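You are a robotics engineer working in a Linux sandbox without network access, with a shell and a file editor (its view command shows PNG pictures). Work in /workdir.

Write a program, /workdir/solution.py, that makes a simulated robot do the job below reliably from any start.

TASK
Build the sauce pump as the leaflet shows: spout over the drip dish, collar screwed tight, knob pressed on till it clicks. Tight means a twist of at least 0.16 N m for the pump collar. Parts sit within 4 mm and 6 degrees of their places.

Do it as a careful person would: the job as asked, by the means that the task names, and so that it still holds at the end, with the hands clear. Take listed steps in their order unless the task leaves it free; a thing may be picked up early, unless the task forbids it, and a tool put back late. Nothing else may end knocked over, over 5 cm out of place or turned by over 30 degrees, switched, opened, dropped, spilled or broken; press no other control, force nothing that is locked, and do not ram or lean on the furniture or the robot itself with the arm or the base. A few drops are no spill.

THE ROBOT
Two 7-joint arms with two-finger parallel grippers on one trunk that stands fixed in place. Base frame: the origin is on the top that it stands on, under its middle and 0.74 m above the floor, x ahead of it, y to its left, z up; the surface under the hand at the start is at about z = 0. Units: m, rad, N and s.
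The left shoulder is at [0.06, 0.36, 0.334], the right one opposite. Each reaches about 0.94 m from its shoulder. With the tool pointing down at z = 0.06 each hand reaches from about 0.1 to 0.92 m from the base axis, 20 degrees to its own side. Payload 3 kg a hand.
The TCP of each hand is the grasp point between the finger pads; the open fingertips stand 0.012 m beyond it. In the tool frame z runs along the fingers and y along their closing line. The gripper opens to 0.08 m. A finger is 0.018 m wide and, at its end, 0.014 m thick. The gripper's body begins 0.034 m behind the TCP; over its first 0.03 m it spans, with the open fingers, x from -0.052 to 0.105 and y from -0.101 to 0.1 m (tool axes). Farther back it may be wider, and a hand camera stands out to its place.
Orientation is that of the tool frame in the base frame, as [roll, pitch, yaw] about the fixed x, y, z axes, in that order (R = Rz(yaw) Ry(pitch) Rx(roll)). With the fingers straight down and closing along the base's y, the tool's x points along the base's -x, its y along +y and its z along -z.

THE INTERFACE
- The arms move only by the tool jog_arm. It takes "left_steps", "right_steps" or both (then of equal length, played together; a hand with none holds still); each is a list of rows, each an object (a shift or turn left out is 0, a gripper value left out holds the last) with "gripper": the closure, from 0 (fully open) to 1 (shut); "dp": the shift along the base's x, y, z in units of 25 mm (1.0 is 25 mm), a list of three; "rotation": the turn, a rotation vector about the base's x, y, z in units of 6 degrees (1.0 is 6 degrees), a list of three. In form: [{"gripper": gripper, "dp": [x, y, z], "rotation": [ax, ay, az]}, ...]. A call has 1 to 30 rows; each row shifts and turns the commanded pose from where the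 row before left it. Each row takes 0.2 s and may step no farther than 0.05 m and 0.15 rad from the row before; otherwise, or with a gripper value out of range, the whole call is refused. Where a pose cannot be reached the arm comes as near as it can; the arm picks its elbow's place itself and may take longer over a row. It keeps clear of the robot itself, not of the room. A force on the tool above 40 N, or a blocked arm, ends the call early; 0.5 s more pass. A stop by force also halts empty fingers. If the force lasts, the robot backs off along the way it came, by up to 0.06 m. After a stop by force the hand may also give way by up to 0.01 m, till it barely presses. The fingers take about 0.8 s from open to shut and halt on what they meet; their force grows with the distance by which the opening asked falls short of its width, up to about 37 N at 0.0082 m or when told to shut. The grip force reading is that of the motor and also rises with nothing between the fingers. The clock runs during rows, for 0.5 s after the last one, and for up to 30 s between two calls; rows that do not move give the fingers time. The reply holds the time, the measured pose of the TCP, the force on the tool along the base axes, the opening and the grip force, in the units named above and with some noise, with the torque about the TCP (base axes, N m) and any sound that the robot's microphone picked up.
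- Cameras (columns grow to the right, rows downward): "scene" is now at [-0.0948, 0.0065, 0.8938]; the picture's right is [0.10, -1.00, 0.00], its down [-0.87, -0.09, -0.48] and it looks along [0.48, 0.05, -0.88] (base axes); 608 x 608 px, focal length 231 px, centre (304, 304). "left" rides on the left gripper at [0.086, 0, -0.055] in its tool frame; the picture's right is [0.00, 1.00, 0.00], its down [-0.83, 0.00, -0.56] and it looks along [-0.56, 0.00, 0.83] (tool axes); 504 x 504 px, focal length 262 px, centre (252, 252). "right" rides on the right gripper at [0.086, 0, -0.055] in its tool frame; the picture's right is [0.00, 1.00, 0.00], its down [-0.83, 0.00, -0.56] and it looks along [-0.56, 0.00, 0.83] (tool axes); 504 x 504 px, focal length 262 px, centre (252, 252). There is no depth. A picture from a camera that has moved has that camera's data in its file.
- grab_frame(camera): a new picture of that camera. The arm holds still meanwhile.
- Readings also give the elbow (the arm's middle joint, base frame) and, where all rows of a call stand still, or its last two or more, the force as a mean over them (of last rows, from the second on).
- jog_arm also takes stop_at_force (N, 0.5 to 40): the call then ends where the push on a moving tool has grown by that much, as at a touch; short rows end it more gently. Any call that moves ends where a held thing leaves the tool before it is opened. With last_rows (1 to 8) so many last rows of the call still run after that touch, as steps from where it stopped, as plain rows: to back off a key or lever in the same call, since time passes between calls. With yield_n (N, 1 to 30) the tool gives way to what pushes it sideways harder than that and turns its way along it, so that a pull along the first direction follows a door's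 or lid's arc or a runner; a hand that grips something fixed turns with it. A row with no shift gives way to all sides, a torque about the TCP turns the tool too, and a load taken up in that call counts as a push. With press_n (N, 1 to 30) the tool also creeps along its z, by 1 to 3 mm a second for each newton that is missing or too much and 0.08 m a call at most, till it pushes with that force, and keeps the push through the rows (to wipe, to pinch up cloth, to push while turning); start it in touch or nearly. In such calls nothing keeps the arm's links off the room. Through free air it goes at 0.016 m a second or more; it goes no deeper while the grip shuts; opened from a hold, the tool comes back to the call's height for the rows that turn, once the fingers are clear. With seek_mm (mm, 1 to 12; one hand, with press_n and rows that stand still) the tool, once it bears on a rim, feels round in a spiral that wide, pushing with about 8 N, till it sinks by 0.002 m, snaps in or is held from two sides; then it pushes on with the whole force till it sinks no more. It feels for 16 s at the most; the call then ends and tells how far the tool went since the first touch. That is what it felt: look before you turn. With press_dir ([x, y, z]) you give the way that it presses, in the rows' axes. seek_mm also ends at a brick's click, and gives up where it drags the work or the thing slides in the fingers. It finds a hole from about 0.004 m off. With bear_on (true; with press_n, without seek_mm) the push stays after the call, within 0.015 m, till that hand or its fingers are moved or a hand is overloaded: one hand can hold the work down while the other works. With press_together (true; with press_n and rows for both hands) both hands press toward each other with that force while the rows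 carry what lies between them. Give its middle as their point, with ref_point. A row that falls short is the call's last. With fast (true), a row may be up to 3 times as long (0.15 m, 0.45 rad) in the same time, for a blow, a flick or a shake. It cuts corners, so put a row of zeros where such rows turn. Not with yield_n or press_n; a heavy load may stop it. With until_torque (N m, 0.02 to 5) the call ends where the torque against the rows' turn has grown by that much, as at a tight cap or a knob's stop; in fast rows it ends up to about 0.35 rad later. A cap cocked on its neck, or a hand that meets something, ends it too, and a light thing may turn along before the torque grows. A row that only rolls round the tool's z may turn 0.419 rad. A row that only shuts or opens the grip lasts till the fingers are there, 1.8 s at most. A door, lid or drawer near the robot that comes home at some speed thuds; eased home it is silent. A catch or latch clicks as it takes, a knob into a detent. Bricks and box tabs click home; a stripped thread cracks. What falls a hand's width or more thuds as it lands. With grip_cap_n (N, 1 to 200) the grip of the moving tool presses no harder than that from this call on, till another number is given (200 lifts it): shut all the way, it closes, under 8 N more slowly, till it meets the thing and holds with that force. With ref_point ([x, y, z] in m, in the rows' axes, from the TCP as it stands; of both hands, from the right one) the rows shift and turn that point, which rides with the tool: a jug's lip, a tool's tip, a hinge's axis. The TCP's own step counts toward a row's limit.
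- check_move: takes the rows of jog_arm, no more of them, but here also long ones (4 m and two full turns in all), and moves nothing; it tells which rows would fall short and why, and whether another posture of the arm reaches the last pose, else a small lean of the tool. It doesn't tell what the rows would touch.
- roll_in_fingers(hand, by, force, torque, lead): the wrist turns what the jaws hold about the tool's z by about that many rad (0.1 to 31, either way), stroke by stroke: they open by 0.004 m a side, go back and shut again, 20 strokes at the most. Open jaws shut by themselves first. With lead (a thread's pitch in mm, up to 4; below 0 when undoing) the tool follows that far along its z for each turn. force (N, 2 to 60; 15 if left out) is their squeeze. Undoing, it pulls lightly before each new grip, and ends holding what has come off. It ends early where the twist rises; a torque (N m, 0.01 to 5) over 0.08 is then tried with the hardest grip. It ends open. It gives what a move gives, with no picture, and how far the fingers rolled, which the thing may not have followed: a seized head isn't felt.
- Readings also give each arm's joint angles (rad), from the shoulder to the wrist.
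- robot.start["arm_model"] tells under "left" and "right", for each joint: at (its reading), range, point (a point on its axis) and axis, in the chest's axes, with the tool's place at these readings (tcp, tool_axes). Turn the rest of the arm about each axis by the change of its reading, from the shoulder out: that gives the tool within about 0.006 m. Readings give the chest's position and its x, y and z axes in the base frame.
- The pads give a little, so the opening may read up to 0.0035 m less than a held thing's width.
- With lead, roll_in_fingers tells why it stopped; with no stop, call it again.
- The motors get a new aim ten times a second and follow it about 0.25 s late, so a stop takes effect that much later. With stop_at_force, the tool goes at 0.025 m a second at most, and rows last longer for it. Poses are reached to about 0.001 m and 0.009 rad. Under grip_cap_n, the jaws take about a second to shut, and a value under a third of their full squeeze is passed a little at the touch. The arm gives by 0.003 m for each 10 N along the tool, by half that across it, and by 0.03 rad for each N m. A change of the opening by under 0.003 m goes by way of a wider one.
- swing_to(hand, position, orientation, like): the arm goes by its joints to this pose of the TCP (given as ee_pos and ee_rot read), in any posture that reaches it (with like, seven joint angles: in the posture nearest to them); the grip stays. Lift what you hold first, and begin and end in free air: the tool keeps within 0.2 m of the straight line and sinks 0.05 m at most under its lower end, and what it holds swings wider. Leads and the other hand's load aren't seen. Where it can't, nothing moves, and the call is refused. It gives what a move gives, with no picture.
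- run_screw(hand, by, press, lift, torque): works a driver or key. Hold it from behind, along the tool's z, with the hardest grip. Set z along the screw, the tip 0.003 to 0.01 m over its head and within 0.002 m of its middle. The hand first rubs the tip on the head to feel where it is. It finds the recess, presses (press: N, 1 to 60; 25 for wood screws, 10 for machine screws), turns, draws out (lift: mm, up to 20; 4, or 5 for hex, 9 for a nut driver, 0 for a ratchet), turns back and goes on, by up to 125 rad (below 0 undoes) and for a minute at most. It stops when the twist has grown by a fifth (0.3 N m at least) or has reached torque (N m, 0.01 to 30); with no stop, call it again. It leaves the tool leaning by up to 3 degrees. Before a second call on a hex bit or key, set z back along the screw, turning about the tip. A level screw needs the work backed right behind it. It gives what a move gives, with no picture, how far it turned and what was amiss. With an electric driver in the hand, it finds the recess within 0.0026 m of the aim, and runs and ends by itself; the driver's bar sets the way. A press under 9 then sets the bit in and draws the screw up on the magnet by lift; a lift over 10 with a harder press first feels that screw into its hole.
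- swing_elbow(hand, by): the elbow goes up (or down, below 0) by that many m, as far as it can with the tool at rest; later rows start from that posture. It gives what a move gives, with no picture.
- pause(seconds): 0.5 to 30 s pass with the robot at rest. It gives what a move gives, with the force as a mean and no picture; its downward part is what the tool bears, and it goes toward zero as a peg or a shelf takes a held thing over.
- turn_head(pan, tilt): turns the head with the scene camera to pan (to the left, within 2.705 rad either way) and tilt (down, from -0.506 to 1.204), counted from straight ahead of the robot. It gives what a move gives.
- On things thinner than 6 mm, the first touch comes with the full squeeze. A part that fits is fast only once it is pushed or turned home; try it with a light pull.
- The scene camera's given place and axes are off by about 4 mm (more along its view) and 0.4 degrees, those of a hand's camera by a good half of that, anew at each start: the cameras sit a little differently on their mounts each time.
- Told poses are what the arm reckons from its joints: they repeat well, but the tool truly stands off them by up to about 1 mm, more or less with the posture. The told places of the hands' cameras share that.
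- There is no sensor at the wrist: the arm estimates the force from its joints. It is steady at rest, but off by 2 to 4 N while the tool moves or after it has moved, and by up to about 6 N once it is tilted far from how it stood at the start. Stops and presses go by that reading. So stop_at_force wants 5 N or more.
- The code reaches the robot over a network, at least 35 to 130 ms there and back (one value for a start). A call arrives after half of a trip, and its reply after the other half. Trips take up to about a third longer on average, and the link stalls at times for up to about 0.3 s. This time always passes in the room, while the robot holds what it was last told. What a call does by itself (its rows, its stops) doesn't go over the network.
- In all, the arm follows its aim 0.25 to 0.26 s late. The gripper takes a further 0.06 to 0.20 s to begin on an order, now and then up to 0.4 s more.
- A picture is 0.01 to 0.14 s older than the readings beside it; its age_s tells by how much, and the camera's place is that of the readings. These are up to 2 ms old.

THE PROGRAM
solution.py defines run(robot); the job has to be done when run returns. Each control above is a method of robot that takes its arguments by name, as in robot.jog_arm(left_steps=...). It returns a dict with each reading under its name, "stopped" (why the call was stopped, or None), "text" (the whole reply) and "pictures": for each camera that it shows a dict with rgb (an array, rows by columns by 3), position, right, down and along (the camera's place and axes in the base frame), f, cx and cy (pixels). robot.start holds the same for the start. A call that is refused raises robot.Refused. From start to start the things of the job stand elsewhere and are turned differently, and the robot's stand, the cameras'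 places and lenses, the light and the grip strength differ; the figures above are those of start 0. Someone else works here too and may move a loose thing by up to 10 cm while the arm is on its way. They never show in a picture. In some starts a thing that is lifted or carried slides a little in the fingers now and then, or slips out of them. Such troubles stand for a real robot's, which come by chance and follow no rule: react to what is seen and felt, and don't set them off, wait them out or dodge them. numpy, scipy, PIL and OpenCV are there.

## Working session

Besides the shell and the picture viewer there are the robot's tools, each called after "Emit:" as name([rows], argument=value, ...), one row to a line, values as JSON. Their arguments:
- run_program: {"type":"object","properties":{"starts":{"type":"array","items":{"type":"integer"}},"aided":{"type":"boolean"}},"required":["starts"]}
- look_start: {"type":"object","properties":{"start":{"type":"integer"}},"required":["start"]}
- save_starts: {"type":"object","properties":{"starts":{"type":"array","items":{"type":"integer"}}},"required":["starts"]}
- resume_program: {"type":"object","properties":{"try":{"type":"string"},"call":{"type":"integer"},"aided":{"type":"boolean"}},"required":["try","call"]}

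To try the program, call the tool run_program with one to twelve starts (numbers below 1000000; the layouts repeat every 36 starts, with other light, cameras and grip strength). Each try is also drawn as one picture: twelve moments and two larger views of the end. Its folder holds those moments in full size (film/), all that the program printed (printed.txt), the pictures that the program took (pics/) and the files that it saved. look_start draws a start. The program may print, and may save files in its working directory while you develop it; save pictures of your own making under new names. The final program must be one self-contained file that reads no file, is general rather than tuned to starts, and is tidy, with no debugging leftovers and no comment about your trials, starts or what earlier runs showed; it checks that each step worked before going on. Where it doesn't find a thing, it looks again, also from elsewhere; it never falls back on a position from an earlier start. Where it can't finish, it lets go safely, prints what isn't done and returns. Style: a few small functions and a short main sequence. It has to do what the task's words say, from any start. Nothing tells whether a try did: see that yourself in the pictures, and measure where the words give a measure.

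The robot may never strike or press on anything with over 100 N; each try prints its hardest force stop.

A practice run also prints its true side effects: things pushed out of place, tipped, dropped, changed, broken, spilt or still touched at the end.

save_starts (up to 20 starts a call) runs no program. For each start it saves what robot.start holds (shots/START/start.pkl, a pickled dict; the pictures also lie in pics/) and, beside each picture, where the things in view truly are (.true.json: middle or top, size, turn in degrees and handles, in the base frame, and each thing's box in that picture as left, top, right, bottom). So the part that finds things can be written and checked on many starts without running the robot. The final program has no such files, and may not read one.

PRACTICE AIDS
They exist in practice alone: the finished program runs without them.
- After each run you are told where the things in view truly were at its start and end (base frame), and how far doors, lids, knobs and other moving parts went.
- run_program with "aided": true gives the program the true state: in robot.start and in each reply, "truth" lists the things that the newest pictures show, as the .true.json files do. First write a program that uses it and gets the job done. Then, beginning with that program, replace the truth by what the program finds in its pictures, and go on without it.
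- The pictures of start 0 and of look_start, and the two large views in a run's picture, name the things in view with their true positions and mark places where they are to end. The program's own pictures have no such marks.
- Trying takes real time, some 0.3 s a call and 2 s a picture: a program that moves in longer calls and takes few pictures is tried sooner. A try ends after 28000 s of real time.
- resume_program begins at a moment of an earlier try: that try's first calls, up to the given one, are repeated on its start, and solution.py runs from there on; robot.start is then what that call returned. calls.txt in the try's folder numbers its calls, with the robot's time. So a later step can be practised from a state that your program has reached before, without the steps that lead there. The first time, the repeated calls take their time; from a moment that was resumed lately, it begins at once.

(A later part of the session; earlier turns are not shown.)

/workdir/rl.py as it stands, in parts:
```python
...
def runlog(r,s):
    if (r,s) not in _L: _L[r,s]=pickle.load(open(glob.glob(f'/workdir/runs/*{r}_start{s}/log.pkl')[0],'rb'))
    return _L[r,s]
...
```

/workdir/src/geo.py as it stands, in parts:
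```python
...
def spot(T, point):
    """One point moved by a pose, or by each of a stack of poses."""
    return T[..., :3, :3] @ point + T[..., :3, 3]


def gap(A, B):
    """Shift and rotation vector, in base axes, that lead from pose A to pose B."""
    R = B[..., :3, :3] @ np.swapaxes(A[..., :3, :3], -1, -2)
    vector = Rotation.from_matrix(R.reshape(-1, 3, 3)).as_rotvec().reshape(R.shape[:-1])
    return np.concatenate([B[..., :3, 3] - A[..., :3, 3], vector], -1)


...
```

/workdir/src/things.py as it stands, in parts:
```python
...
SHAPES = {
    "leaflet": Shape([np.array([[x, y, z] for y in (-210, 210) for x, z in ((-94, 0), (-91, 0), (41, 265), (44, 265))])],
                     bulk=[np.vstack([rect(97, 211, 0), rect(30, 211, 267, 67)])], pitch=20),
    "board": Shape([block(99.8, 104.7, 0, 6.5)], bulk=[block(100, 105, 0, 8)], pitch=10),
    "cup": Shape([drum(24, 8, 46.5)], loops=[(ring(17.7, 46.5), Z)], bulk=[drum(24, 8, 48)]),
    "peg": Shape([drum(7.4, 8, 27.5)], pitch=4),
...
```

```bash
cd /workdir && python3 - <<'E'
import pickle,numpy as np
s=pickle.load(open('shots/7/start.pkl','rb'))
for h in ('left','right'):
    m=s['arm_model'][h]; print(h,m['axis'][6],m['tool_axes'][2],m['range'][6],m['at'][6])
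E
sed -n 198,212p runs/021_start7/calls.txt | cut -c1-260; ./lg 021 3 20 330 | grep -v "swing_to" | head -230
```

```text
left [-0.0003, 0.0, 1.0] [0.0003, 0.0, -1.0] [-3.64774, 2.07694] 0.32865
right [0.0008, -0.0003, -1.0] [0.0008, -0.0003, -1.0] [-3.64774, 2.07694] 0.24871
198 380.7 s jog_arm
199 382.5 s jog_arm
200 384.1 s jog_arm
201 385.7 s jog_arm
202 386.9 s jog_arm
203 389.4 s jog_arm
204 391.1 s jog_arm
205 391.9 s jog_arm
206 393.3 s jog_arm
207 394.1 s jog_arm
208 395.5 s jog_arm
209 396.3 s jog_arm
210 398.2 s jog_arm
211 399.0 s jog_arm
212 400.6 s jog_arm
[23 33.9] search leaflet 3 [0.594 0.012 0.] 
[23 33.9] search board 6 [0.344 -0.223 0.] 
[23 33.9] search second board 6 [0.332 0.240 0.] 
[23 33.9] search press 6 [0.430 -0.538 0.] | err [-1.7 1.6 0.] tilt 0.0/0 yaw 178/-90.0
[23 33.9] search stand 6 [0.272 -0.001 0.] | err [2.2 1.4 0.] tilt 0.0/0 yaw 164/-105.0
[23 33.9] search jar 4 [0.234 0.213 0.007] | err [-0.5 0.9 -0.7] tilt 0.6/0 yaw 77/167.0
[23 33.9] search body 4 [0.494 0.054 0.017] | err [0.1 -0.3 0.3] tilt 83.6/83 yaw 81/171.0
[23 33.9] search cup 6 [0.331 0.190 0.] 
[23 33.9] search knob 6 [0.423 -0.138 0.008] | err [1.5 0.4 0.1] tilt 3.3/0 yaw -110/25.0
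[23 33.9] search collar 5 [0.167 -0.167 0.000] | err [0.2 -0.6 -0.1] tilt 0.3/0 yaw -2/76.0
[23 33.9] search plunger 6 [0.345 -0.228 0.008] | err [0.1 0.1 -0.2] tilt 0.3/0 yaw -43/-99.0
[23 33.9] search spring 6 [0.415 -0.048 0.000] | err [-0.1 0.8 -0.1] tilt 1.8/0 yaw -44/-135.0
[23 33.9] search ball 6 [0.336 -0.331 0.007] | err [0.1 -2. -0.1] tilt 0.0/0 yaw -4/81.0
[23 33.9] search peg 1 [0.291 -0.223 0.] 
[23 33.9] choose jar 0.8s ('right', 'axis', array([-0.24, 0.05, -0.97]), 'open', 21, np.float64(2.67))
[24 65.2] R jog 1  0.737 -> [433.3 -360.2 644.2] w20.9 F [-0.8 0.1 -0.9] 
[27 68.7] #0 sight jar moved [-0.4 -1.9 1.2] [0. 0.7 -0.] sup 0.87 rat 0.78 | err [-0.9 -1. 0.5] tilt 0.2/0 yaw 77/167.0
[28 70.3] R jog 1 [-3.9 -0.6 -13.7] {saf 15} -> [235.5 152.6 170.1] w20.9 F [-0.7 0.6 -0.2] 
[29 73.1] R jog 3 [-14.5 2.9 -53.4] {saf 10} -> [221. 155.3 116.3] w20.9 F [-0.3 0.4 0.] 
[30 74.2] R jog 1  1.0 -> [221.2 155.5 116.8] w2.9 F [-1. 0.9 0.5] 
[31 74.2] #1 s_load jar moved [-0.1 -1.3 -0.4] [-1. 0.1 -0.1] sup 0.82 | err [-0.5 -2. 0.1] tilt 0.8/0 yaw 77/167.0
[32 77.5] R jog 4 [0. 0. 60.] {saf 25} -> [220.2 155. 176.3] w2.9 F [-1.5 1.4 -2.9] 
[33 77.5] #2 s_load jar moved [-0.3 -0.5 -0.5] [-0.6 0.1 0.1] sup 0.77 | err [-0.6 -1.1 0.4] tilt 2.0/1 yaw 77/167.0
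[36 81.8] #3 s_load jar moved [0.1 0.2 -0.1] [0. -0.1 -0.3] sup 0.71 | err [1.1 -2.3 0.2] tilt 0.3/1 yaw 164/-106.0
[36 81.8] #4 s_built stand moved [0.3 -1.7 1.2] [-0. -0.1 -0.1] sup 0.84 | err [0.4 -1.5 1.2] tilt 0.1/0 yaw 165/-105.0
[37 83.1] R jog 1 [-0.5 -1.4 -0.2] {saf 15} -> [326.6 -18.5 230.7] w2.9 F [0.4 2. -1.2] 
[38 86.3] R jog 13 [-0.5 -0.3 -18.9] {saf 6} -> [326.4 -18.6 211.] w2.9 F [-0.5 0.9 -0.6] 
[39 86.3] #5 s_load jar moved [0. -0.1 0.2] [0. -0. 0.] sup 0.71 | err [1.4 -2.3 0.7] tilt 0.3/1 yaw 165/-105.0
[39 86.3] #6 s_built stand moved [-0. 0.1 1.6] [-0. -0.1 0.] sup 0.84 | err [0.4 -1.4 1.6] tilt 0.1/0 yaw 165/-105.0
[40 87.8] R jog 1 [-0.2 -0.1 -0.] {saf 15} -> [326.3 -18.6 211.9] w2.9 F [-0.4 0.5 -0.8] 
[41 94.8] R jog 30 [-0.2 0. -89.8] {saf 6} -> [326.6 -19. 123.] w2.9 F [-0.8 0. 2.5] STOP30 force 
[42 96.0] R jog 1  0.826 -> [325.6 -19.1 122.9] w13.9 F [-0.1 1. 1.7] 
[43 99.5] R jog 4 [6.7 17. 67.6] {saf 20} -> [332.6 -1.1 190.8] w13.9 F [0. 1.9 -0.6] 
[44 99.5] ===== install body
[44 99.5] choose body 0.8s None
[44 99.5] choose body 0.6s None
[44 99.5] choose body 5.0s ('right', 'axis', array([-0.36, 0.06, -0.93]), 'open', 53, np.float64(3.32))
[45 107.9] R jog 1  0.337 -> [333.3 -1.8 190.4] w52.8 F [-0.3 1.3 0.4] 
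[48 111.3] #9 sight body moved [-1.2 -1.2 0.2] [-0.3 0.9 0.1] sup 0.75 rat 0.58 | err [-1.2 -1.6 0.5] tilt 82.7/83 yaw 81/171.0
[49 112.9] R jog 1 [-6.8 0.4 -12.7] {saf 15} -> [387. 71. 89.6] w52.8 F [0.8 1.6 0.4] 
[50 115.7] R jog 3 [-20.4 2.5 -52.] {saf 10} -> [366. 73.4 37.2] w52.8 F [1. 0.3 0.4] 
[51 117.0] R jog 1  1.0 -> [366. 73.3 37.4] w33.9 F [0.5 0.6 0.8] 
[52 117.0] #10 s_load body moved [0.3 0.1 1.5] [-0.3 -0.2 0.5] sup 0.61 | err [-0.8 -0.8 1.5] tilt 82.8/83 yaw 81/171.0
[53 120.4] R jog 4 [0. 0. 60.] {saf 25} -> [367.5 73.1 97.7] w33.4 F [-0.2 2.3 -3.9] 
[54 120.4] #11 s_load body moved [-15.4 1.6 -35.6] [2.4 34.1 0.7] sup 0.53 | err [-2.8 -1. -0.2] tilt 48.6/53 yaw 83/-177.0
[57 128.1] #12 s_load body moved [-0.9 0.3 2.3] [1.5 -0.2 1.4] sup 0.41 | err [9.6 6.5 14.8] tilt 61.6/51 yaw 166/-116.0
[58 129.9] R jog 2 [-1.6 -0.2 -20.7] {saf 15} -> [159.8 141.8 114.5] w32.8 F [0.3 1.7 -2.] 
[59 131.8] R jog 2 [-0.4 0.2 -31.3] {saf 6} -> [159.4 141.7 83.7] w32.8 F [0.7 1.2 0.6] 
[60 133.0] R jog 1  0.452 -> [159.5 142.4 83.1] w43.8 F [1.3 0.9 0.] 
[61 136.5] R jog 4 [37.6 8.7 58.4] {saf 20} -> [197.3 151.2 141.9] w43.8 F [0.1 1. -0.7] 
[74 155.9] R jog 1  0.0 -> [433.8 -360. 644.2] w79.9 F [-1.7 0.3 -0.4] 
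[84 171.4] search body 6 [0.163 0.263 0.016] | err [-0.5 0.4 -0.] tilt 83.1/83 yaw 171/-99.0
[84 171.4] search knob 6 [0.422 -0.138 0.008] | err [1. 0.3 -0.4] tilt 0.5/0 yaw 0/25.0
[84 171.4] search collar 3 [0.167 -0.167 0.000] | err [0.1 -0.7 -0.1] tilt 0.5/0 yaw -0/76.0
[84 171.4] search plunger 6 [0.345 -0.228 0.008] | err [0. 0.2 -0.1] tilt 0.5/0 yaw -10/-99.0
[84 171.4] search spring 6 [0.414 -0.048 0.000] | err [-0.2 0.6 -0.1] tilt 1.8/0 yaw -5/-135.0
[84 171.4] search ball 6 [0.335 -0.331 0.007] | err [-0.2 -2. -0.1] tilt 0.0/0 yaw 1/81.0
[84 171.4] choose body 0.7s ('right', 'axis', array([-0.22, 0.18, -0.96]), 'open', 53, np.float64(2.78))
[85 188.8] R jog 1  0.337 -> [433.3 -359.9 644.2] w52.8 F [-1.1 -0.2 -1.5] 
[89 193.8] #13 sight body moved [1.4 -1.8 -0.7] [0.5 0.2 0.1] sup 0.68 rat 0.45 | err [0.9 -1.4 -0.7] tilt 83.5/83 yaw 171/-99.0
[90 195.7] R jog 1 [-2.4 0.4 -16.3] {saf 15} -> [158.1 123.2 85.4] w52.8 F [-0.3 0.4 -0.9] 
[91 198.6] R jog 3 [-12.6 10.6 -52.] {saf 10} -> [146.1 134. 33.4] w52.8 F [-2.2 1.1 -0.7] 
[92 199.8] R jog 1  1.0 -> [146.1 133.9 33.6] w32.8 F [-2.8 1.8 -0.8] 
[93 199.8] #14 s_load body moved [0.5 -0.3 0.6] [0.5 -0.1 -0.] sup 0.64 | err [1.1 -1.7 0.3] tilt 84.0/83 yaw 171/-99.0
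[94 203.2] R jog 3 [0. 0. 60.] {saf 25} -> [145.8 133.1 93.8] w32.8 F [-1. 1.1 -5.2] 
[95 203.2] #15 s_load body moved [-0.2 0.3 -0.8] [-0.8 0.1 0.1] sup 0.63 | err [0.8 -1. -0.3] tilt 83.3/83 yaw 171/-100.0
[99 209.7] #16 s_load body moved [0. -0.2 0.1] [-0.8 0.8 0.1] sup 0.72 | err [1.2 -1. 0.6] tilt 0.8/0 yaw 165/-105.0
[99 209.7] #18 s_built jar moved [0.4 1.4 0.] [-0. 0. -0.2] sup 0.50 | err [2. 0.2 -0.5] tilt 0.0/0 yaw 165/-105.0
[100 211.1] R jog 1 [-1.6 1.1 0.] {saf 15} -> [270.5 -1.1 283.1] w32.8 F [1.9 0.6 -1.5] 
[101 217.7] R jog 30 [0.5 0.6 -111.3] {saf 6} -> [270.9 -1.7 171.3] w32.8 F [1.9 -0.8 -1.] 
[102 217.7] #19 s_load body moved [-0.2 -0.5 -0.] [-0.7 0.2 0.3] sup 0.73 | err [1.8 -0.8 1.1] tilt 0.7/0 yaw 165/-105.0
[102 217.7] #21 s_built jar moved [0.7 0.1 -0.] [0. 0. -0.1] sup 0.67 | err [-8.7 2.7 1.2] tilt 0.0/0 yaw 164/-105.0
[103 219.6] R jog 1 [-10.5 3. 0.] {saf 15} -> [259.8 2.3 171.3] w32.8 F [2.6 -0.2 -1.1] 
[104 221.2] R jog 9 [0.5 -0.6 -12.7] {saf 6} -> [260.1 2.2 168.5] w32.8 F [0.8 0.1 -0.8] STOP5 force 
[105 221.2] #22 s_load body moved [-0.4 -0.6 0.] [-0.6 0.3 -0.2] sup 0.75 | err [2. -1.3 1.1] tilt 1.0/0 yaw 164/-106.0
[105 221.2] #24 s_built jar moved [0.3 0.8 -0.] [-0. 0. -0.2] sup 0.68 | err [-17.9 5.5 0.9] tilt 0.0/0 yaw 164/-105.0
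[106 223.1] R jog 1 [-9.7 2.9 3.] {saf 15} -> [251.1 4.6 171.4] w32.8 F [3.1 -0.6 -2.1] 
[107 225.5] R jog 9 [-0.6 0.5 -13.] {saf 6} -> [249.9 5.5 159.4] w32.8 F [2. -0.4 2.2] 
[108 227.0] R jog 1  0.452 -> [249.8 5.5 159.6] w43.8 F [1.6 -0.6 0.9] 
[109 230.4] R jog 4 [34.4 57.1 21.2] {saf 20} -> [284.2 62.8 179.6] w43.8 F [1.9 -1.7 1.2] 
[110 230.4] #27 s_built body moved [-0.4 0.9 1.4] [-0.1 0. -0.5] sup 0.68 | err [2.3 -0.7 1.4] tilt 0.1/0 yaw 164/-106.0
[110 230.4] ===== install ball
[110 230.4] choose ball 3.7s ('left', 'axis', array([-0., -0., -1.]), 'open', 34, np.float64(0.79))
[112 239.5] L jog 1  0.575 -> [432.7 361. 644.] w34.1 F [0.4 1.7 -0.8] 
[115 244.0] #28 sight ball moved [0.7 4.1 -0.3] [0. 0. 0.] sup 0.55 rat 0.44 | err [0.5 2.1 -0.4] tilt 0.0/0 yaw 1/81.0
[116 245.6] L jog 1 [0.2 3.6 -15.1] {saf 15} -> [336.5 -326.4 77.9] w34.1 F [-1.2 0.1 -1.1] 
[117 248.4] L jog 3 [-0. -0.5 -55.5] {saf 10} -> [336.7 -327.1 22.7] w34.1 F [-0.1 0.9 -0.2] 
[118 249.7] L jog 1  1.0 -> [336.6 -327.1 22.6] w14.7 F [0.1 1. -0.1] 
[119 249.7] #29 s_load ball moved [0.3 0.5 0.] [0. 0. 0.] sup 0.61 | err [1.2 2.3 -0.2] tilt 0.1/0 yaw 2/81.0
[120 253.1] L jog 4 [0. 0. 60.] {saf 25} -> [335.6 -326.6 82.2] w14.7 F [0.4 -0.8 -2.6] 
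[121 253.1] #30 s_load ball moved [0. 0.1 0.1] [0. 0. 0.] sup 0.63 | err [1.1 2.3 -0.3] tilt 0.1/0 yaw 2/81.0
[123 256.6] #31 s_load ball moved [0. 0. -0.] [0. 0. 0.] sup 0.65 | err [1.4 2.7 -0.2] tilt 0.2/0 yaw -16/63.0
[123 256.6] #34 s_built body moved [-11.4 4.5 2.6] [-0.1 -0.1 0.3] sup 0.41 | err [10.9 -1.5 -1.8] tilt 0.1/0 yaw 164/-106.0
[124 258.3] L jog 1 [9. -1.7 -0.] {saf 15} -> [258.3 2.7 211.6] w14.7 F [-1.8 0.6 -0.6] 
[125 261.7] L jog 14 [-0.4 -0.2 -19.7] {saf 6} -> [258.6 2.7 192.] w14.7 F [-0.5 2.1 -0.7] 
[126 261.7] #35 s_load ball moved [-0.1 -0.1 -0.] [0. 0. 0.] sup 0.60 | err [0.9 2.4 -0.5] tilt 0.2/1 yaw -16/63.0
[126 261.7] #38 s_built body moved [-9.8 1. 0.8] [-0.3 0.6 -0.2] sup 0.81 | err [1. 2. -0.2] tilt 0.7/0 yaw 164/-106.0
[127 264.0] L jog 1 [-9.5 3.3 0.] {saf 15} -> [249. 6.5 192.] w14.7 F [0.2 0. -1.1] 
[128 265.8] L jog 6 [0. -0.3 -7.8] {saf 6} -> [248.5 5.6 184.] w14.7 F [-0.2 0.2 -2.2] 
[129 266.9] L jog 1  0.678 -> [248.6 5.6 183.9] w25.7 F [-0.1 0.3 -2.3] ['heard: thud']
[130 270.3] L jog 4 [-0.2 0. 70.] {saf 20} -> [247.8 5.7 254.3] w25.7 F [0. 0.7 -1.4] 
[130 270.3] ===== install spring
[130 270.3] choose spring 6.4s ('right', 'axis', array([-0.22, -0.07, -0.97]), 'open', 44, np.float64(0.66))
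[133 281.8] #39 sight spring moved [0.6 -1.6 -0.2] [0.1 1.9 -0.] sup 0.10 rat 0.07 | err [0.4 -1. -0.3] tilt 0.5/0 yaw -5/-135.0
Mishap: the spring isn't where it was.
[135 286.4] L jog 1  0.0 -> [432.2 361.1 644.] w79.4 F [0.9 0.5 -0.8] 
[146 302.0] R jog 1  0.0 -> [434.2 -360.2 643.9] w79.9 F [-1.4 1.6 -0.2] 
[156 316.2] search knob 6 [0.422 -0.139 0.008] | err [1.1 0. -0.3] tilt 0.9/0 yaw 173/25.0
[156 316.2] search collar 4 [0.167 -0.167 0.000] | err [0.2 -0.7 -0.1] tilt 0.4/0 yaw -2/76.0
[156 316.2] search plunger 6 [0.345 -0.228 0.008] | err [0. 0.1 -0.1] tilt 0.4/0 yaw -2/-99.0
[156 316.2] search spring 6 [0.415 -0.048 0.000] | err [-0.3 0.8 -0.1] tilt 2.1/0 yaw -5/-135.0
[156 316.2] choose spring 5.4s ('right', 'axis', array([-0.18, -0.16, -0.97]), 'open', 44, np.float64(0.87))
[157 331.6] R jog 1  0.450 -> [433.5 -359.9 644.] w43.8 F [-2.3 0.3 0.] 
[159 333.9] #40 sight spring moved [1. -2.2 0.] [0.4 2.2 0.] sup 0.13 rat 0.09 | err [0.7 -1.4 -0.] tilt 0.2/0 yaw -5/-135.0
Mishap: the spring isn't where it was.
[175 357.9] R jog 1  0.0 -> [434. -360.2 643.9] w79.9 F [-0.4 0.7 0.7] 
[186 371.5] search knob 6 [0.422 -0.138 0.008] | err [0.7 0.5 0.1] tilt 3.0/0 yaw 2/25.0
[186 371.5] search collar 4 [0.165 -0.168 0.000] | err [-1. -1.7 0.3] tilt 1.4/0 yaw -5/76.0
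[186 371.5] search plunger 6 [0.344 -0.227 0.008] | err [-0.9 0.7 -0.1] tilt 0.5/0 yaw -10/-99.0
[186 371.5] search spring 4 [0.414 -0.049 0.000] | err [0.3 0.2 -0.2] tilt 1.6/0 yaw -53/-135.0
[186 371.5] choose spring 1.7s ('left', 'axis', array([0.06, 0.04, -1.]), 'open', 44, np.float64(0.66))
[187 382.0] L jog 1  0.450 -> [432.9 360. 644.3] w44.4 F [-0.4 1.1 0.7] 
[189 387.0] #41 sight spring moved [-8.3 19.9 -0.2] [-7.5 -2.9 -2.7] sup 0.00 rat 0.00 | err [38.7 644.7 1.4] tilt 19.6/0 yaw -53/-135.0
Mishap: the spring isn't where it was.
[191 393.9] L jog 1  0.0 -> [432.9 360.3 644.3] w80.1 F [-0.6 0.4 -0.7] 
[215 426.0] search knob 6 [0.422 -0.138 0.008] | err [0.7 0.4 -0.1] tilt 1.9/0 yaw 3/25.0
[215 426.0] search collar 2 [0.166 -0.169 0.000] | err [-0.9 -1.8 0.6] tilt 2.2/0 yaw 6/76.0
[215 426.0] search plunger 6 [0.344 -0.227 0.008] | err [-0.6 0.3 -0.2] tilt 0.1/0 yaw 45/-99.0
[215 426.0] search spring 6 [0.414 -0.051 0.000] | err [-0.4 -0.9 0.] tilt 2.4/0 yaw 140/-135.0
[215 426.0] choose spring 5.5s ('right', 'axis', array([0.02, -0.04, -1.]), 'open', 44, np.float64(0.7))
[216 441.7] R jog 1  0.450 -> [433.8 -359.5 643.9] w43.8 F [-1.5 0.7 0.3] 
[218 444.8] #42 sight spring moved [0.6 0.7 -0.2] [0.9 0.1 0.] sup 0.27 rat 0.23 | err [0.2 -0.2 -0.2] tilt 1.6/0 yaw 140/-135.0
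[219 446.8] R jog 1 [-0. -1.2 -15.4] {saf 15} -> [412.5 -47.8 122.7] w43.8 F [-1.4 0.7 1.6] 
[220 449.6] R jog 3 [1.1 -0.7 -54.9] {saf 10} -> [413. -47.8 67.5] w43.8 F [-0.6 0.4 1.3] 
[221 450.9] R jog 1  1.0 -> [413.5 -48.2 67.6] w24.9 F [-0.3 0. 0.2] 
[222 450.9] #43 s_load spring moved [0.5 0.1 -0.5] [0.3 0.3 -0.] sup 0.34 | err [0.4 0.1 -0.3] tilt 1.0/1 yaw 140/-135.0
[223 454.6] R jog 4 [0. 0. 60.] {saf 25} -> [413.6 -48.1 128.1] w24.9 F [-0.1 0.7 -2.6] 
[224 454.6] #44 s_load spring moved [-0.4 0.3 -0.3] [-0.4 0.1 -0.] sup 0.37 | err [-0.1 0.6 0.] tilt 1.3/1 yaw 140/-135.0
[227 458.4] #45 s_load spring moved [0.8 -0.6 0.4] [0.3 -0.3 -0.] sup 0.27 | err [1.8 -0.8 0.1] tilt 0.4/1 yaw 133/-141.0
[227 458.4] #48 s_built body moved [1.3 1.2 -0.1] [0.1 0.1 0.1] sup 0.80 | err [2.8 -1.8 1.1] tilt 0.1/0 yaw 164/-106.0
[228 460.4] R jog 1 [-0.1 -2.7 0.] {saf 15} -> [249.4 3.2 258.1] w24.9 F [0.1 2.6 0.4] 
[229 463.4] R jog 12 [0.2 0.5 -16.8] {saf 6} -> [249.8 2.8 241.6] w24.9 F [-0.5 1.8 1.3] 
[230 463.4] #49 s_load spring moved [-0.1 0.2 0.] [-0.1 0.1 -0.] sup 0.22 | err [1.5 -0.2 -0.4] tilt 0.2/1 yaw 134/-141.0
[230 463.4] #52 s_built body moved [-0.2 -0.7 0.5] [0.2 0.2 0.1] sup 0.83 | err [2.6 -1.6 0.6] tilt 0.3/0 yaw 164/-106.0
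[231 465.7] R jog 1 [0. 0.5 0.] {saf 15} -> [249.4 4.2 242.1] w24.9 F [-0.9 2.7 0.2] 
[232 468.6] R jog 11 [0.2 -0.6 -16.4] {saf 6} -> [249.9 2.5 225.8] w24.9 F [-1.8 1.4 0.6] 
[233 468.6] #53 s_load spring moved [-0.2 0.1 -0.1] [-0.1 0. 0.] sup 0.27 | err [0.8 -0.5 0.] tilt 0.0/1 yaw 134/-141.0
[233 468.6] #56 s_built body moved [0.3 -0.6 0.8] [-0.1 0.2 0.] sup 0.83 | err [2.6 -1.7 0.9] tilt 0.2/0 yaw 164/-106.0
[234 471.0] R jog 1 [-0.3 1.2 -0.] {saf 15} -> [250.2 3.6 225.4] w24.9 F [-1.8 0.4 0.4] 
[235 476.0] R jog 22 [-0.4 0.1 -32.3] {saf 6} -> [249.9 4.2 191.9] w24.9 F [-0.4 0.6 -1.] 
[236 477.1] R jog 1  0.551 -> [249.8 4.1 191.8] w35.9 F [-0.4 0.4 -0.6] ['heard: thud']
[237 480.5] R jog 4 [-0.3 0.1 70.] {saf 20} -> [249.1 4. 262.5] w35.9 F [-0.8 1. -1.2] 
[237 480.5] ===== install plunger
[237 480.5] choose plunger 7.1s ('left', 'axis', array([-0.15, 0.21, -0.97]), 'open', 30, np.float64(0.63))
[239 491.8] L jog 1  0.625 -> [433.2 360.8 643.8] w29.7 F [-0.3 0.9 0.5] 
[243 497.3] #57 sight plunger moved [-0.2 2.1 -0.1] [-0.1 0.2 -0.] sup 0.73 rat 0.65 | err [-0.7 2.4 -0.3] tilt 0.4/0 yaw 45/-99.0
[244 499.1] L jog 1 [-3.2 4.6 -14.9] {saf 15} -> [353.4 -237. 145.7] w29.7 F [-0.7 0.6 0.] 
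[245 502.0] L jog 3 [-8.5 10.9 -53.3] {saf 10} -> [344.6 -225.9 91.8] w29.7 F [0.1 0.4 -0.3] 
[246 503.5] L jog 1  1.0 -> [344.7 -226. 92.] w11.4 F [-0.1 -0.4 -0.3] 
[247 503.5] #58 s_load plunger moved [-0.3 0.6 0.6] [-0.5 -0.3 0.] sup 0.72 | err [-0.8 2.8 0.2] tilt 0.9/0 yaw 45/-99.0
[248 507.6] L jog 3 [0. 0. 60.] {saf 25} -> [344.3 -226. 151.9] w11.4 F [-0.4 0.8 -1.5] 
[249 507.6] #59 s_load plunger moved [-0.2 0.4 0.5] [-0.2 -0.1 0.] sup 0.67 | err [-0.9 3.4 0.7] tilt 1.2/0 yaw 45/-99.0
[251 510.4] #60 s_load plunger moved [-0.2 0.3 0.4] [-0.2 -0.1 0.] sup 0.71 | err [-1.5 2.9 0.9] tilt 0.3/1 yaw 44/-100.0
[251 510.4] #63 s_built body moved [0. -1.5 -0.2] [-0.1 -0. 0.4] sup 0.65 | err [0.6 1. -0.3] tilt 0.1/0 yaw 164/-106.0
[252 511.9] L jog 1 [-2.2 1.5 -0.] {saf 15} -> [249.9 4.1 273.7] w11.4 F [-0.2 -1.5 -1.4] 
[253 515.2] L jog 13 [-0.3 0.2 -18.9] {saf 6} -> [249.6 4.3 254.3] w11.4 F [-2. -0.2 -1.6] 
[254 515.2] #64 s_load plunger moved [-0. 0.1 0.1] [-0. -0. -0.] sup 0.72 | err [-0.9 2.9 1.6] tilt 0.2/2 yaw 45/-100.0
[254 515.2] #67 s_built body moved [0.7 0.1 -0.2] [-0.1 0.1 -0.3] sup 0.66 | err [0.5 0.9 0.1] tilt 0.2/0 yaw 164/-106.0
[255 517.2] L jog 1 [0.3 -0.4 0.] {saf 15} -> [250.3 3.4 255.3] w11.4 F [-0.7 -0.6 -1.9] 
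[256 520.0] L jog 11 [-0.5 0.6 -15.2] {saf 6} -> [249.9 4.8 239.5] w11.4 F [-2.1 -0.4 -1.8] 
[257 520.0] #68 s_load plunger moved [-0.1 -0. 0.] [0.1 0.1 -0.] sup 0.71 | err [-1.6 2.9 1.5] tilt 0.0/1 yaw 44/-100.0
[257 520.0] #71 s_built body moved [0.2 -0.1 0.7] [-0.1 0.2 0.9] sup 0.61 | err [0.8 2.1 0.7] tilt 0.2/0 yaw 165/-106.0
[258 522.0] L jog 1 [0.4 1. -0.] {saf 15} -> [249.6 5.2 239.6] w11.4 F [-2.3 -1. -1.2] 
[259 528.8] L jog 30 [0.7 0.4 -46.9] {saf 6} -> [250.5 4.8 194.6] w11.4 F [-1.4 -0.7 0.4] STOP30 force 
[260 529.8] L jog 1  0.72 -> [250.4 5.3 194.6] w22.4 F [-0.1 0.1 -0.7] 
[261 533.3] L jog 4 [11.3 -15.7 67.3] {saf 20} -> [261.8 -9.7 261.7] w22.4 F [-0.1 0.2 -1.2] 
[262 533.3] #74 s_built body moved [0.4 2.1 0.] [-0.1 -0. -1.2] sup 0.66 | err [-0.1 1.7 0.1] tilt 0.1/0 yaw 164/-106.0
[262 533.3] #75 s_built plunger moved [0.1 -0.2 0.] [0.2 0. -0.] sup 0.38 | err [-0.4 1.8 0.1] tilt 0.2/0 yaw 164/-99.0
[262 533.3] ===== install collar
[262 533.3] choose collar 7.8s ('left', 'axis', array([-0.01, -0.04, -1.]), 'open', 64, np.float64(0.56))
[263 543.1] L jog 1  0.199 -> [261.6 -9.3 261.3] w63.8 F [-0.5 0.8 -1.9] 
[267 552.0] #76 sight collar moved [0.5 0.8 0.3] [1. -0.5 0.] sup 0.88 rat 0.78 | err [-0.4 -1. 0.9] tilt 1.1/0 yaw 6/76.0
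[268 553.5] L jog 1 [-0.1 -2.1 -15.] {saf 15} -> [166.6 -166.5 75.4] w63.8 F [1.4 1.4 -0.3] 
[269 556.4] L jog 3 [0. -1.3 -55.2] {saf 10} -> [167.1 -167.4 20.] w63.8 F [-0.7 0. -1.3] 
[270 558.2] L jog 1  1.0 -> [167. -167.4 20.1] w45.3 F [-0.4 0.4 -1.4] 
[271 558.2] #77 s_load collar moved [0.1 -0.4 -0.5] [0.7 -0.2 0.] sup 0.74 | err [-0.6 0. 0.4] tilt 0.3/0 yaw 6/76.0
[272 561.5] L jog 4 [0. 0. 60.] {saf 25} -> [167.5 -167.5 80.3] w45.3 F [-0.6 1.5 -0.9] 
[273 561.5] #78 s_load collar moved [-0.2 -0.1 0.2] [-0.1 0.2 -0.] sup 0.83 | err [-0. -0.2 0.2] tilt 0.4/0 yaw 6/76.0
[277 567.4] #79 s_load collar moved [-0. -0. -0.] [0. 0.1 -0.] sup 0.82 | err [1.7 3.4 0.6] tilt 0.4/1 yaw 164/-126.0
[277 567.4] #82 s_built body moved [-0.5 0.3 0.9] [0.1 0. 0.] sup 0.78 | err [0.5 1.7 -0.3] tilt 0.1/0 yaw 164/-106.0
[277 567.4] #83 s_built plunger moved [-0.1 -0. 0.] [0. -0. 0.] sup 0.61 | err [0.2 2. -0.3] tilt 0.1/0 yaw 164/-99.0
[278 569.1] L jog 1 [0.4 -1.5 -0.] {saf 15} -> [248.2 5.9 256.3] w45.3 F [0.9 1.1 -0.1] 
[279 574.5] L jog 23 [0.6 0.6 -34.] {saf 6} -> [248.5 6. 221.9] w45.3 F [-0.7 0.7 -0.1] 
[280 574.5] #84 s_load collar moved [-0. -0. -0.] [-0.1 0. -0.] sup 0.82 | err [0.8 2.3 -0.1] tilt 0.3/0 yaw 164/-126.0
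[280 574.5] #87 s_built body moved [0.1 1.1 1.] [-0.1 0.3 -0.] sup 0.79 | err [0.5 1.7 -0.2] tilt 0.3/0 yaw 164/-106.0
[280 574.5] #88 s_built plunger moved [-0.2 0. 0.] [0.1 -0.1 0.] sup 0.61 | err [0.2 2.1 -0.3] tilt 0.1/0 yaw 164/-99.0
[281 576.8] L jog 1 [0.3 0.7 0.] {saf 15} -> [248.5 6.8 221.6] w45.3 F [-0.4 1.3 -1.] 
[282 581.6] L jog 21 [0.3 -0.3 -30.3] {saf 6} -> [249. 6.9 192.1] w45.3 F [-0.4 0.2 -0.8] 
[283 581.6] #89 s_load collar moved [0. 0. 0.1] [0.1 -0. 0.] sup 0.82 | err [1.2 2.6 0.6] tilt 0.4/0 yaw 164/-126.0
[283 581.6] #92 s_built body moved [0.2 -1.2 0.9] [0.1 0. 0.1] sup 0.80 | err [0.7 2. 0.2] tilt 0.1/0 yaw 164/-106.0
[284 583.6] L jog 1 [0.2 -0.3 0.] {saf 15} -> [248.9 5.9 192.3] w45.3 F [1.1 -0.3 -0.8] 
[285 585.9] L jog 8 [0.1 0.8 -11.5] {saf 6} -> [248.9 7.1 181.6] w45.3 F [0.8 0.6 1.6] 
[286 586.9] L jog 1  0.296 -> [248.7 7.1 180.7] w56.3 F [1.3 -0.1 -1.3] 
[287 590.4] L jog 4 [-0.5 -0.7 70.] {saf 20} -> [248.2 7. 250.7] w56.3 F [-1.2 0.2 -1.2] 
[288 590.4] #95 s_built body moved [-0.6 -0.3 0.8] [0. 0. 0.1] sup 0.78 | err [1.1 1.3 -0.4] tilt 0.1/0 yaw 164/-106.0
[288 590.4] #96 s_built collar moved [0.2 0.4 0.1] [0.2 -0. -0.] sup 0.83 | err [1. 2. -0.3] tilt 0.2/0 yaw 164/-126.0
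[288 590.4] ===== tighten collar
[289 592.5] L jog 1  0.275 -> [248.7 6.9 250.3] w57.6 F [-1.1 0.2 -1.2] 
[291 593.5] #99 s_built body moved [0.8 2.5 0.7] [-0.1 0.1 0.1] sup 0.76 | err [1. 1.2 -0.3] tilt 0.1/0 yaw 164/-106.0
[292 595.3] L jog 1 [-0. -1.1 -10.] {saf 15} -> [248.8 7.2 240.7] w57.6 F [-0.7 1.1 -0.1] 
[293 596.5] L jog 1 [-0. -0.6 -14.8] {saf 15} -> [248.7 6. 226.7] w57.6 F [-0.1 0. -1.5] 
[294 596.5] #102 s_built body moved [0.3 0.5 0.8] [0. 0.1 -0.1] sup 0.80 | err [0.9 1.5 -0.] tilt 0.1/0 yaw 164/-106.0
[295 598.2] L jog 1 [-0.1 0.8 -10.] {saf 15} -> [248.8 6.7 216.4] w57.6 F [-0.6 -0.1 -2.] 
[296 600.0] L jog 2 [-0.2 0.2 -30.2] {saf 15} -> [248.5 7.3 185.5] w57.6 F [-0.2 0.9 -2.3] 
[297 602.8] L jog 10 [0.1 -0.4 -9.3] {saf 5} -> [248.8 6.4 180.2] w57.6 F [-0.3 0.4 -1.] STOP10 force 
[298 603.7] L jog 1 [0. 0. 0.5] {saf 15} -> [248.8 6.4 180.3] w57.6 F [-0.2 0.3 -1.] 
[299 605.0] L jog 1  0.300 -> [248.8 6.4 180.2] w56.5 F [0.7 0.8 -1.5] 
[300 606.6] L jog 5  -> [248.8 7.2 180.9] w56.5 F [-0.4 1.5 -1.4] 
[301 608.2] L jog 1  1.0 -> [248.7 6.9 181.] w45.3 F [-1.6 0.8 1.7] 
[302 613.2] L jog 22  {until_torque 0.25} -> [248.6 7.3 180.5] w45.3 F [-0.3 0. -1.5] 
[303 614.3] L jog 1  0.300 -> [248.7 7.2 180.4] w56.3 F [0.4 -0.1 -1.9] 
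[304 616.1] L jog 6  -> [248.3 7. 180.] w56.3 F [1.4 1.2 0.7] 
[305 618.1] L jog 1  1.0 -> [248.3 6.7 180.1] w45.3 F [1.3 1. -0.1] 
[306 619.7] L jog 5  {until_torque 0.25} -> [248.1 6.9 180.] w45.3 F [0.6 -0.2 -1.3] 
[307 620.8] L jog 1  0.300 -> [248.1 6.9 180.] w56.3 F [1.3 -0.3 -1.2] 
[308 622.9] L jog 11  -> [248.6 6.7 180.] w56.3 F [-1.6 0.6 1.8] 
[309 624.5] L jog 1  1.0 -> [248.8 6.9 180.2] w45.3 F [0. 0.2 -0.1] 
[310 625.3] L jog 8  {until_torque 0.25} -> [248.8 6.9 180.2] w45.3 F [-0.4 0.2 -0.2] 
[311 626.4] L jog 1  0.300 -> [248.7 6.9 180.1] w56.3 F [-0.4 0.2 -0.4] 
[312 627.3] L jog 14  -> [248.8 6.9 180.1] w56.3 F [-0.5 0.1 -0.3] 
```

```bash
cd /workdir && cat dev2.py && python3 - <<'E'
exec(open('/workdir/rl.py').read().split("if __name__")[0])
for s in (7,3):
    LOG,pics,st=runlog('021',s)
    for k,e in enumerate(LOG[:100]):
        if e['kind']=='sight_built' and e['name'] in('stand','jar'):
            t=pics[e['views'][-1][0]]['truth'].get(e['name'])
            mid=spot(e['P'],SHAPES[e['name']].middle)
            print(s,k,e['name'],len(e['views']),'moved',(gap(e['T'],e['P'])[:3]*1000).round(1),'err',t and ((mid-t['centre'])*1000).round(1), end='\n' if e['name']=='jar' else ' || ')
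    print()
E
rm -f v/a.png; python3 rl.py 021:3:17,20,23 021:7:16,25,52
```

```text
import pickle,json,glob,time,sys,os
for f in os.environ.get('SRC','geo shape things see find arm bench plan job').split(): exec(compile(open(f'/workdir/src/{f}.py').read(),f+'.py','exec'))
np.set_printoptions(precision=4,suppress=True,linewidth=160)
class Fake:
    class Refused(Exception): pass
    def __init__(s,i): s.start=pickle.load(open(f'/workdir/shots/{i}/start.pkl','rb'))
class Cam:
    def __init__(s,hand): s.hand=hand; s.mount=np.eye(4); s.opening=.08
NAMES={'pump stand':'stand','sauce jar':'jar','pump body':'body','valve ball':'ball','pump spring':'spring','pump plunger':'plunger','pump collar':'collar','pump knob':'knob','pump leaflet':'leaflet','pump parts board':'parts board','pump jar board':'jar board','press base':'press'}
def surveyed(i): return pickle.load(open(glob.glob(f'/workdir/runs/00[6-9]_start{i}/survey.pkl')[0],'rb'))
def truth(i):
    t={NAMES[x['name']]:x for x in json.load(open(f'/workdir/shots/{i}/pics/000_scene.true.json'))['things']}
    for c,p,r in surveyed(i):
        for x in (r or {}).get('truth',[]): t.setdefault(NAMES.get(x['name'],x['name']),x)
    return t
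def sviews(i,cams=None):
    cams=cams or {h:Cam(h) for h in('left','right')}
    return [View(p,cams[c]) for c,p,r in surveyed(i)[1:9]],cams
def draw(v,items,s=3,box=None,col=(255,0,255)):
    im=cv2.resize(v.rgb[...,::-1].astype(np.uint8),None,fx=s,fy=s,interpolation=cv2.INTER_CUBIC)
    for sh,T in items:
        p,n,l,_=v.outline(sh,T,[o for o in items if o[0] is not sh],np.zeros(1))
        for (x,y),(a,b) in zip(v.pixels(p)*s-.5,n):
            cv2.line(im,(int((x-2*b)*16),int((y+2*a)*16)),(int((x+2*b)*16),int((y-2*a)*16)),col,1,cv2.LINE_AA,4)
    if box is not None:
        c,w=box; c=v.pixels(np.array(c)[None])[0]*s
        im=cv2.getRectSubPix(im,(w,w),tuple(map(float,c)))
    return im[::-1,::-1].copy()
def grid(I,n,path='/workdir/v/a.png'):
    I=list(I)
    while len(I)%n: I.append(I[0]*0)
    cv2.imwrite(path,np.vstack([np.hstack(I[k:k+n]) for k in range(0,len(I),n)]))
7 4 stand 1 moved [-0.9 -0.1  0. ] err [-0.4  0.2 -0.1] || 7 6 stand 2 moved [0.3 0.1 0.6] err [-0.3  0.3  0.3] || 7 7 stand 1 moved [0.2 0.1 1.1] err [0.3 0.4 1. ] || 7 8 jar 1 moved [ 0.3 -0.6  0.2] err [ 0.7 -0.1  0.8]
7 13 stand 1 moved [ 2.4 -0.8  3.1] err [ 1.9 -0.   2.6] || 7 14 jar 1 moved [-0.3  0.9 -0.1] err [2.8 0.  2.5]
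7 16 stand 2 moved [ 0.3 -0.1  2.8] err [ 2.8 -0.2  2.7] || 7 17 jar 2 moved [ 2.  -0.   0.1] err [ 5.2 -0.1  2.4]
7 18 stand 1 moved [-0.1 -0.   2.9] err [ 2.4 -0.3  2.6] || 7 19 jar 1 moved [ 1.4  0.6 -0. ] err [3.5 0.5 2.4]
7 25 stand 1 moved [-2.9  0.5  1.1] err [-0.1  0.   1. ] || 7 26 jar 1 moved [ 7.  -2.8  0.1] err [ 7.7 -1.9  0.7]
7 29 stand 2 moved [0. 0. 1.] err [0.2 0.  1. ] || 7 30 jar 2 moved [-9.3  1.   0. ] err [-1.7 -0.9  0.5]
7 37 stand 1 moved [ 1.1  0.2 -0.6] err [ 1.1  0.2 -0.7] || 7 38 jar 1 moved [ 6.2 -0.5  0.1] err [ 5.8 -1.2 -1.1]
7 41 stand 2 moved [-0.  -0.  -0.4] err [ 1.1  0.3 -0.6] || 7 42 jar 2 moved [0.2 0.1 0. ] err [ 6.  -1.1 -0.9]
7 45 stand 2 moved [ 0.1  0.  -0.3] err [ 1.2  0.1 -0.4] || 7 46 jar 2 moved [-0.1  0.   0. ] err [ 6.  -1.1 -0.8]
7 52 stand 1 moved [ 4.7  3.8 10.1] err [ 6.3  3.5 10.2] || 7 53 jar 1 moved [-6.2 -2.2  0.2] err [4.5 0.5 9.8]
7 56 stand 2 moved [-5.3 -1.9  1.9] err [1.  2.2 2. ] || 7 57 jar 2 moved [ 0.   1.7 -0. ] err [-0.7  0.4  1.4]
7 60 stand 2 moved [-2.5 -0.1  0.3] err [-1.5  1.7  0.4] || 7 61 jar 2 moved [-2.9  1.8  0.1] err [-6.   2.1 -0.1]
7 64 stand 2 moved [-0.5  0.1  0.3] err [-2.1  1.7  0.3] || 7 65 jar 2 moved [-0.4 -0.1  0.1] err [-6.9  2.1 -0.2]
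7 67 stand 1 moved [0.7 0.1 0.5] err [-1.4  1.9  0.5] || 7 68 jar 1 moved [-0.8 -1.   0. ] err [-7.   0.1  0. ]
7 75 stand 1 moved [ 2.9 -0.6  1.4] err [1.1 1.3 1.2] || 7 76 jar 1 moved [10.6  1.8 -0.1] err [6.9 1.4 0.8]
7 80 stand 2 moved [-0.2 -0.1  1.7] err [1.2 1.2 1.6] || 7 81 jar 2 moved [-0.   0.2 -0.1] err [6.8 1.5 1.1]
7 85 stand 2 moved [-0.3 -0.1  2.7] err [0.9 1.2 2.7] || 7 86 jar 2 moved [3.1 1.  1. ] err [8.9 2.4 3.2]
7 88 stand 1 moved [-0.1  0.4  0.7] err [1.1 1.3 0.7] || 7 89 jar 1 moved [ 2.5 -1.5 -0. ] err [11.3  1.3  0.1]
7 92 stand 1 moved [-1.6 -1.5  0.8] err [-0.7  0.2  0.7] || 7 93 jar 1 moved [-6.8 -1.6 -0. ] err [ 3.  -1.8  0.2]
7 95 stand 1 moved [ 0.1 -0.   1.9] err [-0.6  0.4  1.8] || 7 96 jar 1 moved [1.4 2.3 0.1] err [4.7 0.5 1.4]
7 98 stand 1 moved [-0.5 -0.  -0.1] err [-1.   0.1 -0.1] || 7 99 jar 1 moved [-0.5  0.   0. ] err [ 3.7  0.5 -0.5]

3 4 stand 1 moved [ 0.3 -1.8  1.2] err [ 0.4 -1.5  1.2] || 3 6 stand 2 moved [0.1 0.2 1.7] err [ 0.4 -1.4  1.6] || 3 7 stand 1 moved [ 0.7 -0.2  1.8] err [ 1.4 -1.7  1.9] || 3 8 jar 1 moved [-0.6  0.3 -0.3] err [ 1.3 -1.9  1. ]
3 17 stand 1 moved [ 0.2  0.8 -0. ] err [ 1.5 -0.7 -0. ] || 3 18 jar 1 moved [0.4 1.4 0. ] err [ 2.   0.2 -0.5]
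3 20 stand 2 moved [-11.4   2.3   1.7] err [-9.9  1.2  1.7] || 3 21 jar 2 moved [ 0.7  0.1 -0. ] err [-8.7  2.7  1.2]
3 23 stand 2 moved [-9.6  2.   1.4] err [-19.4   3.5   1.5] || 3 24 jar 2 moved [ 0.3  0.8 -0. ] err [-17.9   5.5   0.9]
3 25 stand 1 moved [-0.3  1.3  0.2] err [-19.9   4.8   0.2] || 3 26 jar 1 moved [-0.3 -2.   0. ] err [-18.6   4.7  -0.2]
3 32 stand 1 moved [16.5 -2.4 -4.2] err [-3.5  2.3 -4.3] || 3 33 jar 1 moved [ 3.5 -2.8 -0. ] err [ 1.4 -0.5 -4.7]
3 36 stand 2 moved [ 2.6 -0.4 -0.6] err [-0.2  2.1 -0.4] || 3 37 jar 2 moved [-2.7  3.2 -0.1] err [ 1.2  2.3 -1.3]
3 46 stand 1 moved [ 1.8 -2.2  1.6] err [1.2 0.1 1.6] || 3 47 jar 1 moved [-0.6 -1.6 -0.1] err [ 2.5 -1.5  1. ]
3 50 stand 2 moved [-0.5 -0.9  0.3] err [ 0.7 -1.4  0.4] || 3 51 jar 2 moved [0.6 1.7 0. ] err [ 2.7 -0.7 -0.2]
3 54 stand 2 moved [-0.   0.1  0.3] err [ 0.7 -1.4  0.4] || 3 55 jar 2 moved [-0.   0.2  0. ] err [ 2.6 -0.5 -0.1]
3 61 stand 1 moved [-0.8  1.9  0.3] err [-0.4  0.4  0.2] || 3 62 jar 1 moved [-1.   2.4 -0. ] err [ 0.7  4.  -0.3]
3 65 stand 2 moved [-0.1  0.1  0.6] err [-0.4  0.7  0.5] || 3 66 jar 2 moved [-0.8 -0.2 -0. ] err [-0.1  3.8  0.1]
3 69 stand 2 moved [0.1 0.1 0.3] err [-0.4  0.7  0.3] || 3 70 jar 2 moved [0.2 1.3 0. ] err [ 0.2  5.1 -0.2]
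3 72 stand 1 moved [-0.4 -0.2  0.2] err [-0.7  0.9  0.2] || 3 73 jar 1 moved [ 0.3 -2.2  0.1] err [-0.9  2.8 -0.2]
3 80 stand 1 moved [ 0.   1.  -0.9] err [-0.4  2.  -0.9] || 3 81 jar 1 moved [ 1.2 -1.1 -0. ] err [ 0.3  2.6 -1.4]
3 85 stand 2 moved [-0.  -0.  -0.9] err [-0.4  2.  -0.8] || 3 86 jar 2 moved [-0.1 -1.2 -0. ] err [ 0.1  1.4 -1.5]
3 90 stand 2 moved [ 0.   0.1 -0.4] err [-0.3  2.1 -0.3] || 3 91 jar 2 moved [0.4 1.5 0. ] err [ 0.4  2.9 -0.9]
3 93 stand 1 moved [ 0.3 -0.1 -1. ] err [-0.1  1.9 -0.9] || 3 94 jar 1 moved [-0.2 -0.4  0. ] err [ 0.5  2.4 -1.5]
3 97 stand 1 moved [-0.  -0.  -0.8] err [-0.1  1.9 -0.7] || 3 98 jar 1 moved [-0.7 -2.6  0. ] err [-0.2 -0.3 -1.3]
```

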